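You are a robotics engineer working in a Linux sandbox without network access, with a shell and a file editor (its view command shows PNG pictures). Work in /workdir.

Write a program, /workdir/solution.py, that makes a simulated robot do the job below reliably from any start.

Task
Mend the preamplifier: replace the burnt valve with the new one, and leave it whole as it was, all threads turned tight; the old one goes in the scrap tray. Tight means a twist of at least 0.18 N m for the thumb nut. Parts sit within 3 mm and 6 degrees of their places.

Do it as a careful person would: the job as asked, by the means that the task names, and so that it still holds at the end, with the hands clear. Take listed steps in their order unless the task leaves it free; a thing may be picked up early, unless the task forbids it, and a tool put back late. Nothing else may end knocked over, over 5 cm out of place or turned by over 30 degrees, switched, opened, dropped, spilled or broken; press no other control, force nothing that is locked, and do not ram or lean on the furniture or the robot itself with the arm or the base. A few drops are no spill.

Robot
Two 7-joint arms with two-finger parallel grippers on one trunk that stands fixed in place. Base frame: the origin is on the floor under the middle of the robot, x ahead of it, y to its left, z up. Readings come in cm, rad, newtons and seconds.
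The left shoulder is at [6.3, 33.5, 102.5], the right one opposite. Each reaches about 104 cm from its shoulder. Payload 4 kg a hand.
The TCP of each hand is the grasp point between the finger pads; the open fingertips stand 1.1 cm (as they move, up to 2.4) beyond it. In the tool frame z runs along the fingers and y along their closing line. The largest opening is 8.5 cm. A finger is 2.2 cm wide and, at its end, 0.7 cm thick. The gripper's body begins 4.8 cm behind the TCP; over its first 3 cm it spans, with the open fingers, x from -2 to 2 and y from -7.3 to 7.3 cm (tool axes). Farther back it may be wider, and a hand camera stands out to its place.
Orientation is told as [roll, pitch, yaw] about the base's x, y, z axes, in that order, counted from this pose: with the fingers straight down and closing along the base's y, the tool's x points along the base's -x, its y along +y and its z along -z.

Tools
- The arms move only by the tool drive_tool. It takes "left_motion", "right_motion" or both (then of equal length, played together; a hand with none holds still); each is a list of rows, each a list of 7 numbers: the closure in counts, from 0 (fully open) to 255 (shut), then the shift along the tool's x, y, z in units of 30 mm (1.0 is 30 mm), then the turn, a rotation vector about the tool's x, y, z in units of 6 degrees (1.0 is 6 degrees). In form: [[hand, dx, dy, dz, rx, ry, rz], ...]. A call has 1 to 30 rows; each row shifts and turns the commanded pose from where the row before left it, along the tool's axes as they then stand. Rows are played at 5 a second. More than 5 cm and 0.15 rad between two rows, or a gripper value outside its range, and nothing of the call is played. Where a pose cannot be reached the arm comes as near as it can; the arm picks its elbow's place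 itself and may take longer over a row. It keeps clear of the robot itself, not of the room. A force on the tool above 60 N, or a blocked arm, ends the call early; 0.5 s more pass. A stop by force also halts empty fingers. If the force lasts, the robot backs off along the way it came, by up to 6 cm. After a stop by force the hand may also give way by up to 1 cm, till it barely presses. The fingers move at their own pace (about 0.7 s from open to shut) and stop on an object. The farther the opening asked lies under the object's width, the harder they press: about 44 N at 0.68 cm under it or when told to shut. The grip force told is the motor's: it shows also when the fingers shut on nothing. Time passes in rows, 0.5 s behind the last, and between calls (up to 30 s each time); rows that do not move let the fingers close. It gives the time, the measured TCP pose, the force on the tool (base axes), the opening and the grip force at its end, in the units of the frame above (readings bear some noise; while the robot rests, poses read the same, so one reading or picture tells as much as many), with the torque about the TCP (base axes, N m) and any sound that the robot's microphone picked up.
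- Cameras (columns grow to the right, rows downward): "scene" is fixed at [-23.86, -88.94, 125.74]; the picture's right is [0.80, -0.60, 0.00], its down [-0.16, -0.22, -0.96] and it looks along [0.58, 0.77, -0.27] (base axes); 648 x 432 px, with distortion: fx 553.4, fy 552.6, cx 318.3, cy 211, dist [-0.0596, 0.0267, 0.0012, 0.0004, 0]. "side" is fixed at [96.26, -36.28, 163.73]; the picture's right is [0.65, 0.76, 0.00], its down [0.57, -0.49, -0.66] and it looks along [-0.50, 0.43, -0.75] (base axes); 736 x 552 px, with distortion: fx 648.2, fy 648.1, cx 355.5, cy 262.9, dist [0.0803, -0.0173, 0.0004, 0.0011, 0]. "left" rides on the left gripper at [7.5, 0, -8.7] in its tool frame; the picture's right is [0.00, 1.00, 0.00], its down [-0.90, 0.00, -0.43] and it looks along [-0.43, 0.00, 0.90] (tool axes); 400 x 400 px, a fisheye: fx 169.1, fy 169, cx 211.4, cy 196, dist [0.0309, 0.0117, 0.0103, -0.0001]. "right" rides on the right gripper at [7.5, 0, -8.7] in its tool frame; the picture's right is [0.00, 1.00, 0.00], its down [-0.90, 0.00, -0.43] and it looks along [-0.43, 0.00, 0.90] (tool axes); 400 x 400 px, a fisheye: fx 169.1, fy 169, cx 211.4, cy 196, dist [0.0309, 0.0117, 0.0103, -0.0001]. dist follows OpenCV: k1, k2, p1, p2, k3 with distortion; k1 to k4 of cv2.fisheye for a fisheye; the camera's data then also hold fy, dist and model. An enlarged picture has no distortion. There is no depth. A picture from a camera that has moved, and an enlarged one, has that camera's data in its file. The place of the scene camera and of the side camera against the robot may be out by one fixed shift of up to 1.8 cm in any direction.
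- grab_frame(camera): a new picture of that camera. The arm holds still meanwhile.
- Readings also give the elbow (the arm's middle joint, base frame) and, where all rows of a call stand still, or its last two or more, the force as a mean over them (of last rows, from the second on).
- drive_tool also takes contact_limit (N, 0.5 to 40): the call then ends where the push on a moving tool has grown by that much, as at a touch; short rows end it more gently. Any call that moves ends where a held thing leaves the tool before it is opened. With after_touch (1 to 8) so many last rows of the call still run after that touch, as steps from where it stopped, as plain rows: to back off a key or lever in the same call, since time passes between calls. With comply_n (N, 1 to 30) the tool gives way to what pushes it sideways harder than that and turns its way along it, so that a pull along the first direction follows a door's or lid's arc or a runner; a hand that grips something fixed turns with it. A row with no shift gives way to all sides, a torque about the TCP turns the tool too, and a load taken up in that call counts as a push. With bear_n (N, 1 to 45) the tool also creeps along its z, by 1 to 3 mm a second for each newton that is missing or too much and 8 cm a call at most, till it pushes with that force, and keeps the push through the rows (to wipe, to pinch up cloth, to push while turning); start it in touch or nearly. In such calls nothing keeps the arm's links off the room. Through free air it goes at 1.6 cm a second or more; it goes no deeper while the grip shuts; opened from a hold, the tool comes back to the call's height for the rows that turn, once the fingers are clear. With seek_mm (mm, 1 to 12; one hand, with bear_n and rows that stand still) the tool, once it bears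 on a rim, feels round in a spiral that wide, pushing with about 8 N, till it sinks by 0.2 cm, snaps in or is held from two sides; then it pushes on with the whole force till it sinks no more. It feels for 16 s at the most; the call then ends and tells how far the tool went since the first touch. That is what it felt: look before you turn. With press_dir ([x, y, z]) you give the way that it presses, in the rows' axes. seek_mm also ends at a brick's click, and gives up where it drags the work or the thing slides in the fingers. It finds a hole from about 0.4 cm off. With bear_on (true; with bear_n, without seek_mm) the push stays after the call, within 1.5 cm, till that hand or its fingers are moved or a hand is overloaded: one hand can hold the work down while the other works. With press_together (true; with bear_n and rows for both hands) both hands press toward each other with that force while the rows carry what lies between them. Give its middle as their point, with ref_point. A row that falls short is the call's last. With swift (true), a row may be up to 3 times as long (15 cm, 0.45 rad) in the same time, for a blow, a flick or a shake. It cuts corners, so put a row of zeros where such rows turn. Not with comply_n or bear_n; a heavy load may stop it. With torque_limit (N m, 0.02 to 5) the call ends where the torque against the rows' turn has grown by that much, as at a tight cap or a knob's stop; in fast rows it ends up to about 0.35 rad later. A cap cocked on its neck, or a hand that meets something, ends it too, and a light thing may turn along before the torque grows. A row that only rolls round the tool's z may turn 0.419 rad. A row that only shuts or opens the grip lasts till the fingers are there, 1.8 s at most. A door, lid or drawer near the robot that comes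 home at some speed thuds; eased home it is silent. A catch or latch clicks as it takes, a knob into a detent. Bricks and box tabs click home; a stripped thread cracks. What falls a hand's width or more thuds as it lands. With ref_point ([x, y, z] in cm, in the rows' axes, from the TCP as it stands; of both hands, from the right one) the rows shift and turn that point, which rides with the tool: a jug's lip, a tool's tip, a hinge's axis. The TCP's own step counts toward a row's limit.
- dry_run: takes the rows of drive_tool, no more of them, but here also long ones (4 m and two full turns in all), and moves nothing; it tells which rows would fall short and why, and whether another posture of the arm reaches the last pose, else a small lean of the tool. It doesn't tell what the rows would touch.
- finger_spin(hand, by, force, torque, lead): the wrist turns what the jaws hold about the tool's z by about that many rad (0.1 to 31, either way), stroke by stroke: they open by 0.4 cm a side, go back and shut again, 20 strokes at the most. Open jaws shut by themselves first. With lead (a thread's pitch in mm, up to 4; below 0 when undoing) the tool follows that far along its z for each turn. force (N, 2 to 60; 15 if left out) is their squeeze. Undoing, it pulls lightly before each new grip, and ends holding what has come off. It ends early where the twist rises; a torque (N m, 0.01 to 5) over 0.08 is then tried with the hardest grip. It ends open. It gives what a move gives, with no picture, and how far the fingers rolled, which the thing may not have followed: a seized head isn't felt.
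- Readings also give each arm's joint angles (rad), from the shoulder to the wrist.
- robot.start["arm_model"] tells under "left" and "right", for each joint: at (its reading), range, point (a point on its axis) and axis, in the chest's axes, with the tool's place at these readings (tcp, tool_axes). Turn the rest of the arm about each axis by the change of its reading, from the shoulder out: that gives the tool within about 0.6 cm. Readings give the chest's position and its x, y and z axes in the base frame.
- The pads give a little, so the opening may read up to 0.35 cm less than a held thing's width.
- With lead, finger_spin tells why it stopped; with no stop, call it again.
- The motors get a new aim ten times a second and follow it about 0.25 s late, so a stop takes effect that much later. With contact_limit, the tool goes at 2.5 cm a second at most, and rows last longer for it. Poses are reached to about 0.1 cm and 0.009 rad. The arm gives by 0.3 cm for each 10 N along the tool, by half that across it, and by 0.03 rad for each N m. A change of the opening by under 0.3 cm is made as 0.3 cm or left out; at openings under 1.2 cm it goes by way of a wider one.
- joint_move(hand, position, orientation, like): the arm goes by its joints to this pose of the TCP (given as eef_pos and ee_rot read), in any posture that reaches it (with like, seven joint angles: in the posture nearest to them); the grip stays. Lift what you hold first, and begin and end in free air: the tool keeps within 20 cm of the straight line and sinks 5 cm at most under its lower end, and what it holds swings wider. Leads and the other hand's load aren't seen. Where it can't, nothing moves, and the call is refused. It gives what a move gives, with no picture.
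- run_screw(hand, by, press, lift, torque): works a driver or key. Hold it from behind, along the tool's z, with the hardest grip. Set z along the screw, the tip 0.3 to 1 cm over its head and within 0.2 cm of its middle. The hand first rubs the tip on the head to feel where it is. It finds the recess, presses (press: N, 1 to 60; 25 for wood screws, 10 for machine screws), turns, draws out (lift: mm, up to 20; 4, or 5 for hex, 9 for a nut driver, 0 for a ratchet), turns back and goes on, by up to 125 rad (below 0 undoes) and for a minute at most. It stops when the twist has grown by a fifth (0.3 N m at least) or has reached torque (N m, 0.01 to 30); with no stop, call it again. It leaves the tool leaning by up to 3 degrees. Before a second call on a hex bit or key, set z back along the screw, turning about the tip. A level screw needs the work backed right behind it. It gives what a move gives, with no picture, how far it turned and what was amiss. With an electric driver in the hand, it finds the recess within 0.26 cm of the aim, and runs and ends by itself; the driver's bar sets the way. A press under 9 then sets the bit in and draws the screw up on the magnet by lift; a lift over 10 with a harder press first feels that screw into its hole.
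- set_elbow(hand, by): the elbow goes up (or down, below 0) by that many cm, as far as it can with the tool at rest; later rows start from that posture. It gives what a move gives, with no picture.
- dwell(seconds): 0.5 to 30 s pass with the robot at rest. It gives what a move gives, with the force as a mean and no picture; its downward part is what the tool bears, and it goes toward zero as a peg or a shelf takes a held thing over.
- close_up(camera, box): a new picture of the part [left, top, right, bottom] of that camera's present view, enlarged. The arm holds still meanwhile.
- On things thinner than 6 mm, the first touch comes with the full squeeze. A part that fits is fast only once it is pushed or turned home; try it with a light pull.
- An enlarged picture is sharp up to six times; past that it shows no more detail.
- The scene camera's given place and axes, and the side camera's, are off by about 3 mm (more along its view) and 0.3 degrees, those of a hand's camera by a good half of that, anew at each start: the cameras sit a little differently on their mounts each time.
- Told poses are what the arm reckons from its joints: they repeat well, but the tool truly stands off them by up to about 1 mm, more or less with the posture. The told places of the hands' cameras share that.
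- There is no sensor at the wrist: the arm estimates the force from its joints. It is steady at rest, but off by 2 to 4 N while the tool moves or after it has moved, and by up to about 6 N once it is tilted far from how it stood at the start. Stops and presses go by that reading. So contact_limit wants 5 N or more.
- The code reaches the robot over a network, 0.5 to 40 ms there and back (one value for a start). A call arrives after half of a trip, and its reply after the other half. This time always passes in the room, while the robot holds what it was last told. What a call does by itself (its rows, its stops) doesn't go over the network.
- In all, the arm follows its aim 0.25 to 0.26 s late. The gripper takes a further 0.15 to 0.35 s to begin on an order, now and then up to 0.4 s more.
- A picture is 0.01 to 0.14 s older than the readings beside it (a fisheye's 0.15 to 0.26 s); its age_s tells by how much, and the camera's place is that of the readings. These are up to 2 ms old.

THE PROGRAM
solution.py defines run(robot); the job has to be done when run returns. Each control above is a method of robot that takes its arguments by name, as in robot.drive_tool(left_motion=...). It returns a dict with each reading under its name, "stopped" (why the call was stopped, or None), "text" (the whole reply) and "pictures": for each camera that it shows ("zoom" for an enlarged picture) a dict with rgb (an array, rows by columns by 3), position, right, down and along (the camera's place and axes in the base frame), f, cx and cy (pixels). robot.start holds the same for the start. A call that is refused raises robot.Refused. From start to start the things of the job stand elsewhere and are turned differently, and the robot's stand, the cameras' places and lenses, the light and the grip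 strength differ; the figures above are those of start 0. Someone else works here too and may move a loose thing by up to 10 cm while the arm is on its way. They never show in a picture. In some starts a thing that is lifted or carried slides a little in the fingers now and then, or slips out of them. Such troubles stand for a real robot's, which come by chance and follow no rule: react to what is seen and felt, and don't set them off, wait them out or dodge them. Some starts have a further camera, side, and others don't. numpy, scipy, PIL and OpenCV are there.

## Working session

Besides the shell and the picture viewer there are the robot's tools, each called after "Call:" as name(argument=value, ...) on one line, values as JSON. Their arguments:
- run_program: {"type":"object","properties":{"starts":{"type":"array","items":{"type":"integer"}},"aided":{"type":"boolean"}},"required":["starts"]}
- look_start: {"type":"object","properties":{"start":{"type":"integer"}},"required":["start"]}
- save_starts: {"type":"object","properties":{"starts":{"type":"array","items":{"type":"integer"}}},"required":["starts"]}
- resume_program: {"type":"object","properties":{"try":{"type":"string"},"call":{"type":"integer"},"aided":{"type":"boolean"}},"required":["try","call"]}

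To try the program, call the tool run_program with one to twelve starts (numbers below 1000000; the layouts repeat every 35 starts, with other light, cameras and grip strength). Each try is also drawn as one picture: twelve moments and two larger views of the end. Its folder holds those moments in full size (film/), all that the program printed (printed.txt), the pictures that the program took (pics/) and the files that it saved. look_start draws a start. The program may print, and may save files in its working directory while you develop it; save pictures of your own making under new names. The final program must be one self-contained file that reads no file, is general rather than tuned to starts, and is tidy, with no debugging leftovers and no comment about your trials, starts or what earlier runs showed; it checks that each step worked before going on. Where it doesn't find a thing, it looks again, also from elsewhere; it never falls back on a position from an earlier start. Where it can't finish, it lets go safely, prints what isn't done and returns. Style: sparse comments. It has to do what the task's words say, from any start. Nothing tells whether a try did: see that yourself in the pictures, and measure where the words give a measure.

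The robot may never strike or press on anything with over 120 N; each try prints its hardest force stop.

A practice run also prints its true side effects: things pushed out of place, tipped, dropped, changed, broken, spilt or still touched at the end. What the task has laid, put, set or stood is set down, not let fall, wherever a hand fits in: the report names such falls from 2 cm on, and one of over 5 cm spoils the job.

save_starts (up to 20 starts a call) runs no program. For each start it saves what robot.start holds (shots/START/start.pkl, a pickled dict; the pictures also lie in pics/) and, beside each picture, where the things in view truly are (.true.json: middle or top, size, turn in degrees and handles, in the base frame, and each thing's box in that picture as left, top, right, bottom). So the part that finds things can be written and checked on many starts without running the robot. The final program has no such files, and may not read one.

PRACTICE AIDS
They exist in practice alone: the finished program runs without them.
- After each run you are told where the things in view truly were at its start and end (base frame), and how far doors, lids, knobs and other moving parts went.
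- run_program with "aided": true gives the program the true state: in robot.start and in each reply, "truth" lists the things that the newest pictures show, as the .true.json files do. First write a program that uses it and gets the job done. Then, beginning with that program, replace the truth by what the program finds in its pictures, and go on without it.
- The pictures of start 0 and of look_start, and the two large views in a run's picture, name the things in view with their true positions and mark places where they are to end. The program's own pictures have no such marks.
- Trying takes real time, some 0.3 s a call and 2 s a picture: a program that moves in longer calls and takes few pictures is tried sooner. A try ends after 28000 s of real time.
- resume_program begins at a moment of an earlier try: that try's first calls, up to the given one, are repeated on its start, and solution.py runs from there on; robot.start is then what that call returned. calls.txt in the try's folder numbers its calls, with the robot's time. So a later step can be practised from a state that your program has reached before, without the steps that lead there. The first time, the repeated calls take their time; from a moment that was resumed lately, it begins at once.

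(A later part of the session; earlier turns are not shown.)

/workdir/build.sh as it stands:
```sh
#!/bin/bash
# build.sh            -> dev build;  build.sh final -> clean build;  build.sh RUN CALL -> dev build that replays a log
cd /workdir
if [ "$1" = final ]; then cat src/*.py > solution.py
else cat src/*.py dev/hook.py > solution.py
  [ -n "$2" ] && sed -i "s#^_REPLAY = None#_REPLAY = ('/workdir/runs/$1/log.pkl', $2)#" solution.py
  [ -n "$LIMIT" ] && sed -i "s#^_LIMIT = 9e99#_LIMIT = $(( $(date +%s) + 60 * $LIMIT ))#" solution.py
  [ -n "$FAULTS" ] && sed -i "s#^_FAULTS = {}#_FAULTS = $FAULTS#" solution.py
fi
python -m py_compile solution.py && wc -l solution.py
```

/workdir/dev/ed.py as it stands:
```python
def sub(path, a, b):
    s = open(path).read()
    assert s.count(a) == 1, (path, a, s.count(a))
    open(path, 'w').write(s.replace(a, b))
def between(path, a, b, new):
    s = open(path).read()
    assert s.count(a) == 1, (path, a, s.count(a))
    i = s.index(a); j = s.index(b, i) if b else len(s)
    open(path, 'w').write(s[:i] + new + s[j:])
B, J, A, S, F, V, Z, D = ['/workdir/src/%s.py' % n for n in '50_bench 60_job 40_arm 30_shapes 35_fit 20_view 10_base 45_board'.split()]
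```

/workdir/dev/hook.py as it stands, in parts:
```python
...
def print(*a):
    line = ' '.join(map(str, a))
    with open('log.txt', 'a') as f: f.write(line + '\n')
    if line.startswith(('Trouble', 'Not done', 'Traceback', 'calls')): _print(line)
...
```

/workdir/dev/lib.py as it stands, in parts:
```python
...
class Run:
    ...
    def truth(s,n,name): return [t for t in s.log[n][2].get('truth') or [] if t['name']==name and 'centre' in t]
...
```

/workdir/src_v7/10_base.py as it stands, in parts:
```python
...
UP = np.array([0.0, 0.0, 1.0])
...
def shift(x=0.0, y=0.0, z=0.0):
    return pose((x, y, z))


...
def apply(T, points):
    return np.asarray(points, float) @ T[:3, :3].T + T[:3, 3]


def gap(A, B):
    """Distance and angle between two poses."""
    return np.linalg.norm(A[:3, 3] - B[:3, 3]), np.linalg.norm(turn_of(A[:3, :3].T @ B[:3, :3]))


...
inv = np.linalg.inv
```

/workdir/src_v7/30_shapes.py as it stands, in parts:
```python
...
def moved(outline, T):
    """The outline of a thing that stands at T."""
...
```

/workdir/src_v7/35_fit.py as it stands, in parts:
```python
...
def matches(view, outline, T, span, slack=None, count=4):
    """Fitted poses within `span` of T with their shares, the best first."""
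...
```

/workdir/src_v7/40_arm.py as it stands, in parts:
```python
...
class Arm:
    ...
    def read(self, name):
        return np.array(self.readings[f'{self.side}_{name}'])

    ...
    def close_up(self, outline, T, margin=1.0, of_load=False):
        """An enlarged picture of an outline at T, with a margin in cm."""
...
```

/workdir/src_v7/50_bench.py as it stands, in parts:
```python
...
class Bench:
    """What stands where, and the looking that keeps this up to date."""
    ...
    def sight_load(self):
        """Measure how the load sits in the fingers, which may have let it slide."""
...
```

View /workdir/dev/v.png

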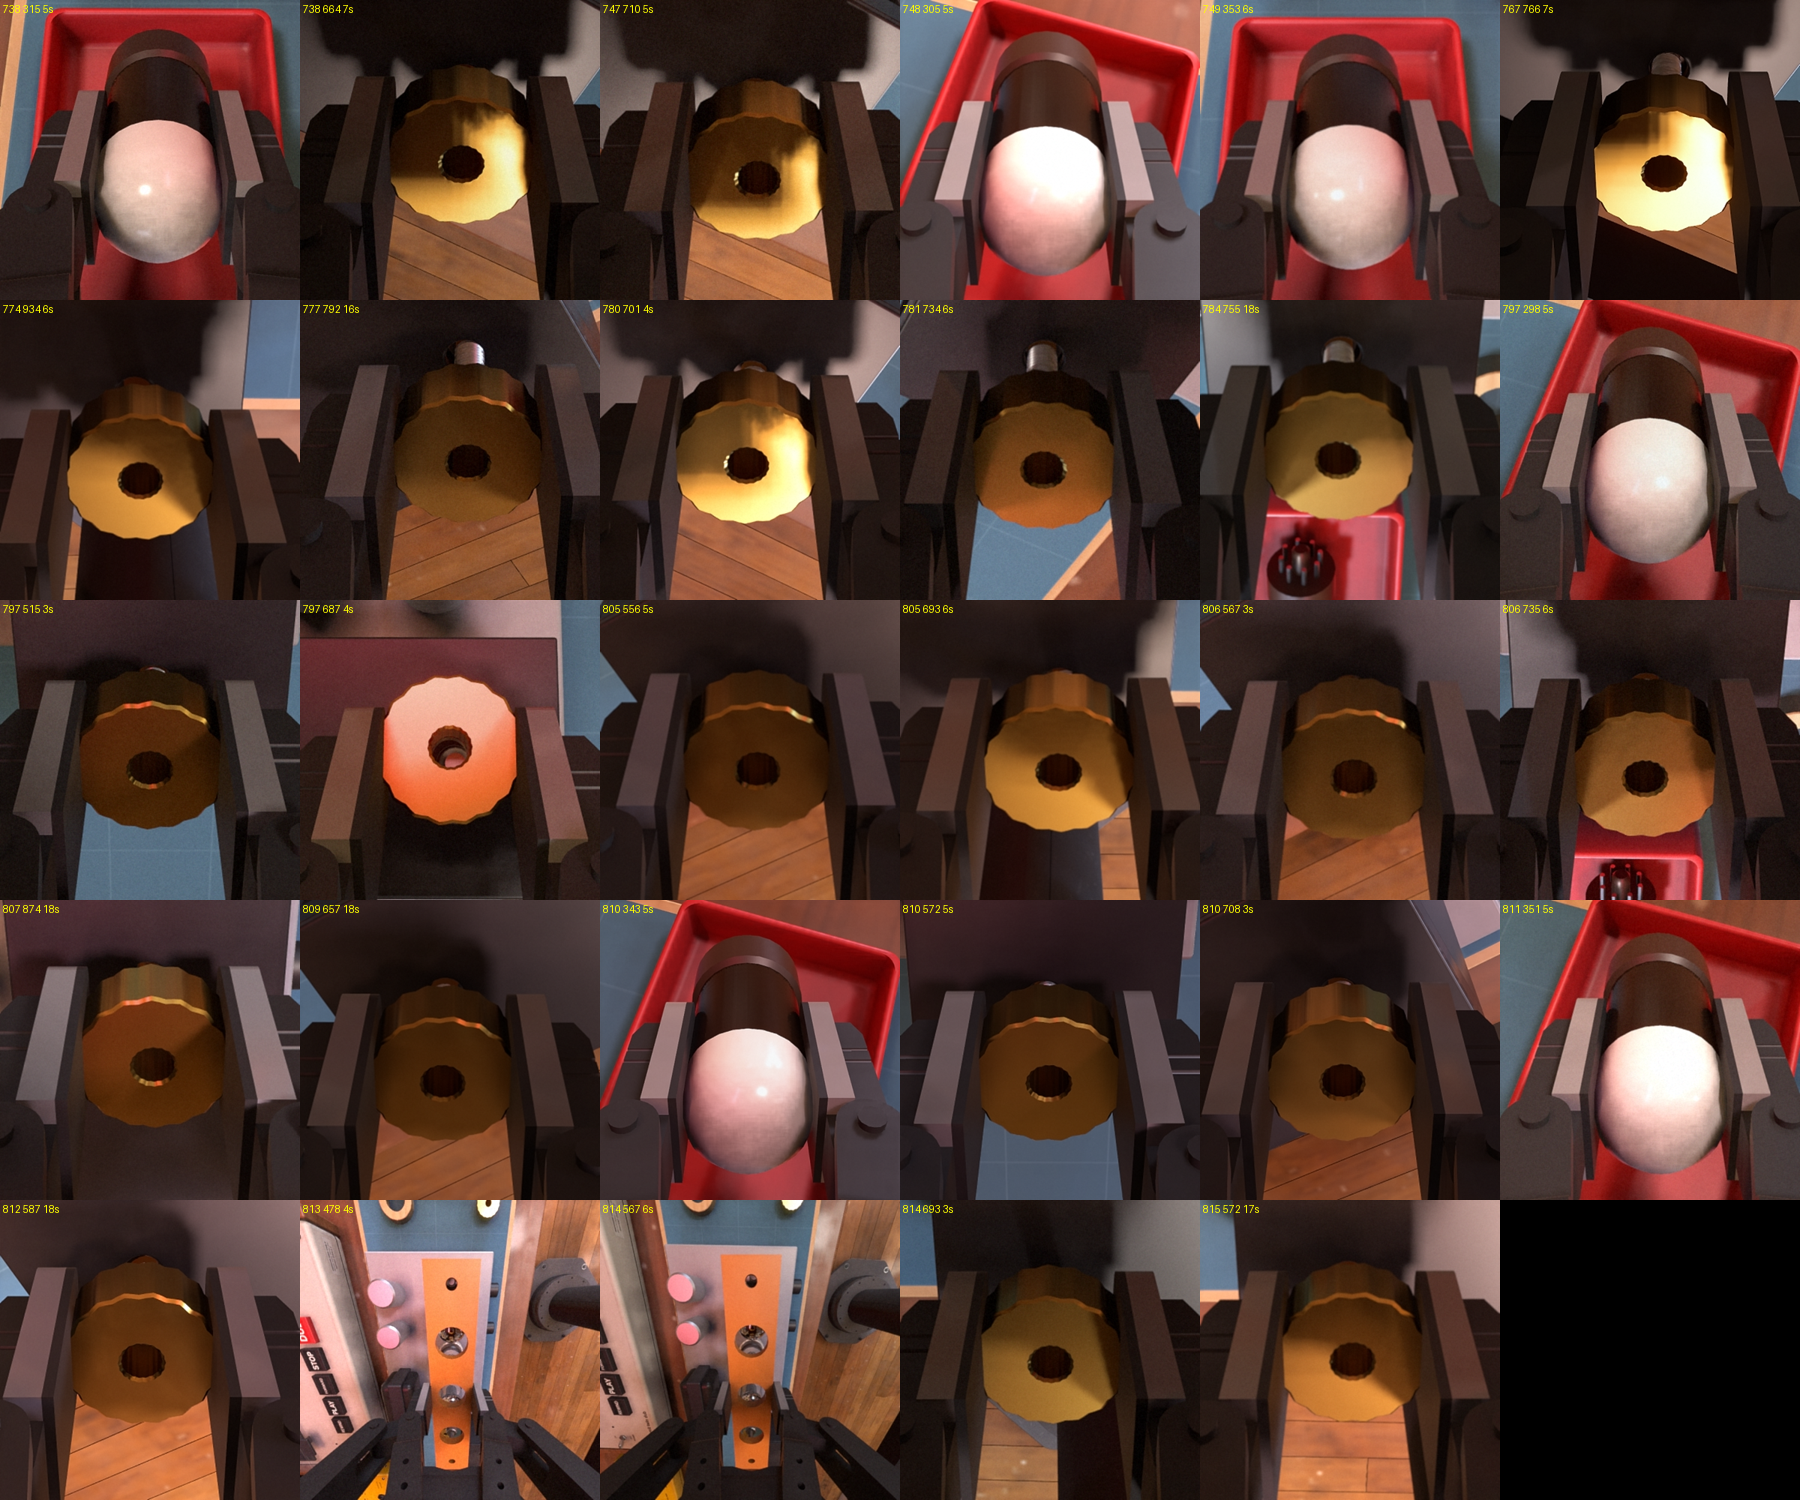

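```bash
cd /workdir && cat > dev/t38.py <<'E'
exec(open('dev/lib.py').read())
rows=[]
for d in sorted(sum([glob.glob('runs/'+g+'_*') for g in sys.argv[1:]],[])):
    try: r=Run(d[5:])
    except Exception: continue
    loads=[f for f in r.fits if f['who']=='sight_load' and 'nut' in f['load']]
    for n,(name,k,rep) in enumerate(r.log):
        if name=='drive_tool' and k.get('contact_limit')==6.0:
            side='left' if 'left_motion' in k else 'right'
            if k[side+'_motion'][0][0]!=255 or not 2.2<rep[side+'_gripper_width']<2.65: continue
            f=[f for f in loads if n-8<f['n']<n]
            if not f: continue
            f=f[-1]; p=np.array(rep[side+'_eef_pos']); z=p[2]+(f['P']-f['tool'])[2,3]
            if not 91<z<94: continue
            amp=[g['F'] for g in r.fits if g['who']=='fit_amplifier' and g['n']<n and g['share']>.55][-1][2,3]
            tr=None
            for m in range(n,min(n+3,len(r.log))):
                ts=[t for t in r.truth(m,'thumb nut') if np.hypot(*(np.array(t['centre'])-p)[:2])<2]
                if ts and m==n: tr=ts[0]['centre'][2]+0.8-92.05
            nxt=r.log[n+1][0][:5]
            rows.append((d[5:],n,round(z-amp-15.15,2),round(amp-76.9,2),tr and round(tr,2),bool(rep['stopped']),rep[side+'_force'][2],nxt))
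for x in rows: print(*x)
E
python dev/t38.py 042 036 | awk '{print}' | column -c 200
```

```text
bash: column: command not found
```

```bash
cd /workdir && python dev/t38.py 042 036 | sed 's/_start/ /; s/True/T/; s/False/F/; s/None/-/; s/drive/./' | paste - - -
```

```text
036 111 661 -0.13 0.07 -0.05 T -0.5 .	036 111 804 -0.14 0.07 -0.05 T 4.3 .	036 117 614 0.04 0.07 -0.05 T 1.0 .
036 117 757 -0.12 0.06 -0.05 T 1.0 .	036 119 1008 0.02 0.11 -0.05 T 1.8 .	036 119 1132 0.98 0.11 0.85 T 2.8 dwell
036 119 1135 0.93 0.11 0.85 T 2.8 dwell	036 119 1139 0.06 0.11 -0.05 T 2.4 .	036 120 888 -0.04 -0.09 -0.05 T 1.4 .
036 120 1009 1.26 -0.09 0.85 T 1.8 dwell	036 120 1012 1.23 -0.09 0.85 T 1.9 dwell	036 120 1016 0.28 -0.09 -0.05 T 2.2 .
036 124 633 -0.04 -0.02 -0.05 T -0.9 .	036 124 771 -0.13 -0.02 -0.05 T -0.5 .	036 127 731 0.8 0.02 0.85 T 2.7 dwell
036 127 734 -0.05 0.02 -0.05 T 2.8 .	036 127 987 -0.09 0.02 -0.05 T 0.3 .	036 130 621 -0.14 0.03 -0.05 T 0.8 .
036 130 743 -0.11 0.02 -0.05 T 0.1 .	036 133 607 -0.11 0.04 -0.05 T -1.5 .	036 133 750 0.68 0.04 0.85 T -2.2 dwell
036 133 753 0.71 0.04 0.85 T -2.7 dwell	036 133 757 -0.19 0.04 -0.05 T -2.0 .	036 138 704 -0.09 -0.0 -0.05 T 0.8 .
036 138 824 0.18 -0.0 -0.05 T 2.1 .	042 736 543 -0.12 0.08 - T 0.6 .	042 736 666 -0.12 0.08 - T -0.6 .
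042 737 535 -0.01 0.01 - T 1.4 .	042 737 656 0.05 0.01 - T 0.4 .	042 738 502 -0.05 -0.11 - T 0.0 .
042 738 628 0.71 -0.11 - T 0.9 dwell	042 738 631 0.69 -0.11 - T 0.2 dwell	042 738 635 -0.24 -0.11 - T -1.0 .
042 740 525 -0.04 -0.03 - T 0.8 .	042 740 652 -0.06 -0.03 - T 0.3 .	042 747 546 -0.03 0.05 - T 2.8 .
042 747 668 0.65 0.05 - T 1.9 dwell	042 747 671 0.65 0.05 - T 1.9 dwell	042 747 675 -0.2 0.05 - T 0.8 .
042 748 488 -0.11 0.04 - T -0.3 .	042 748 625 -0.02 0.04 - T 2.0 .	042 749 541 -0.03 0.06 - T 0.5 .
042 749 690 -0.14 0.06 - T 0.9 .	042 753 524 -0.03 0.0 - T 0.2 .	042 753 643 -0.01 0.0 - T 1.1 .
042 757 543 -0.04 0.08 - T 1.6 .	042 757 667 0.02 0.08 - T -1.7 .	042 760 488 -0.01 0.04 - T -0.2 .
042 760 625 -0.02 0.04 - T -0.7 .	042 764 538 0.74 -0.09 - T 0.2 dwell	042 764 541 -0.08 -0.09 - T 1.1 .
042 764 683 0.11 -0.09 - T -0.1 .	042 767 524 -0.08 0.0 - T 1.8 .	042 767 725 1.12 0.0 - T 1.9 dwell
042 767 728 1.14 0.0 - T 0.5 dwell	042 767 732 0.29 0.0 - T 1.9 .	
```

```bash
cd /workdir && python - <<'E'
exec(open('dev/ed.py').read())
between(B, "    def sight_load(self):", "    def sight_target", '''    def sight_load(self):
        """Measure how the load sits in the fingers. Sideways it is taken to have stayed, unless it has clearly slid."""
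        arm, part = self.arm, self.arm.load
        view = arm.close_up(moved(part.outline, part.in_hand), arm.pose, 0.8, of_load=True)
        for _ in range(6):
            for sideways in (0.5, 0.08):
                span, slack = (1, 0.15, 1, 0, 0.2, 0), (sideways, 0.12, 0.4, 0.004, 0.08, 0.004)
                T, share = matches(view, moved(part.outline, part.in_hand), arm.pose, span, slack)[0]
                if abs((inv(arm.pose) @ T)[0, 3]) > 0.25:
                    break
            if share < 0.45:
                return
            part.in_hand = inv(arm.pose) @ T @ part.in_hand
            if gap(T, arm.pose)[0] < 0.25:
                return

''')
E
cat > dev/t39.py <<'E'
exec(open('dev/lib.py').read())
from multiprocessing import Pool
import types
old={}; exec(''.join(open(f).read() for f in sorted(glob.glob('/workdir/src_v6/*.py'))),old)
mid={}; exec(''.join(open(f).read() for f in sorted(glob.glob('/workdir/src_v7/*.py'))),mid)
def one(d):
    try: r=Run(d[5:])
    except Exception: return []
    res=[]; seen=set()
    for f in r.fits:
        if f['who']!='sight_load' or f['n'] in seen or 'nut' not in f['load']: continue
        seen.add(f['n']); ts=r.truth(f['n'],'thumb nut')
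        if not ts or f['n']%2: continue
        tool,ih=f['tool'],f['in_hand']; c=min((np.array(t['centre']) for t in ts),key=lambda c:np.linalg.norm(c-apply(tool@ih,-.8*UP)))
        v=r.view(f['n']); row=[]
        for dx in (0,0.3,-0.3,0.6,-0.6):
            for fn in (old['Bench'].sight_load,mid['Bench'].sight_load,Bench.sight_load):
                part=types.SimpleNamespace(outline=nut_outline,in_hand=shift(dx)@ih)
                fn(types.SimpleNamespace(arm=types.SimpleNamespace(load=part,pose=tool,close_up=lambda *a,**k:v)))
                row.append((apply(tool@part.in_hand,-.8*UP)-c)@tool[:3,:3])
        res.append(row)
    return res
ds=sorted(sum([glob.glob('runs/'+g+'_*') for g in sys.argv[1:]],[]))
with Pool(2) as p: a=np.array(sum(p.map(one,ds),[]))
print(len(a))
for k in range(15): print((0,.3,-.3,.6,-.6)[k//3],('tight','loose','both')[k%3],'x',np.round(np.percentile(a[:,k,0],(5,25,50,75,95)),2),'z',np.round(np.percentile(a[:,k,2],(0,5,50,95,100)),2))
E
OMP_NUM_THREADS=1 timeout 570 python dev/t39.py 035 036
```

```text
(no output)
```

```bash
cd /workdir && sed -i "s/f\['n'\]%2: continue/f['n']%4: continue/" dev/t39.py && time OMP_NUM_THREADS=1 OPENBLAS_NUM_THREADS=1 python dev/t39.py 035 036
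```

```text
58
0 tight x [-0.16 -0.1  -0.05  0.    0.13] z [-0.28 -0.17  0.03  0.21  0.31]
0 loose x [-0.2  -0.12 -0.08 -0.04  0.05] z [-0.18 -0.04  0.08  0.21  0.27]
0 both x [-0.16 -0.1  -0.05  0.    0.11] z [-0.28 -0.12  0.03  0.21  0.31]
0.3 tight x [0.11 0.19 0.25 0.32 0.49] z [-0.64 -0.57 -0.31 -0.14 -0.02]
0.3 loose x [-0.22 -0.13 -0.07 -0.03  0.07] z [-0.17 -0.04  0.09  0.24  0.36]
0.3 both x [-0.21 -0.11 -0.06  0.07  0.22] z [-0.31 -0.25  0.05  0.19  0.32]
-0.3 tight x [-0.44 -0.37 -0.26 -0.2  -0.09] z [0.08 0.15 0.33 0.59 0.68]
-0.3 loose x [-0.21 -0.15 -0.09 -0.05  0.04] z [-0.1  -0.02  0.11  0.26  0.36]
-0.3 both x [-0.3  -0.23 -0.15 -0.07  0.01] z [-0.05 -0.    0.16  0.39  0.45]
0.6 tight x [0.26 0.48 0.57 0.65 0.81] z [-1.05 -0.96 -0.69  0.11  0.32]
0.6 loose x [-0.2  -0.12 -0.06  0.02  0.11] z [-0.25 -0.19  0.06  0.2   0.27]
0.6 both x [-0.14 -0.07 -0.02  0.06  0.16] z [-0.3  -0.22  0.03  0.13  0.26]
-0.6 tight x [-0.71 -0.62 -0.51 -0.41 -0.27] z [-0.12  0.04  0.62  0.81  1.04]
-0.6 loose x [-0.27 -0.16 -0.1  -0.06  0.02] z [-0.12 -0.02  0.13  0.32  0.39]
-0.6 both x [-0.27 -0.17 -0.12 -0.07  0.01] z [-0.08 -0.    0.14  0.34  0.38]
real	8m29.715s
user	13m59.853s
sys	0m34.827s
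```

```bash
cd /workdir && ./build.sh final && awk 'length>120' solution.py; md5sum solution.py
```

```text
1533 solution.py
6fcf79e74ca1155342a826480b3cd248  solution.py
```

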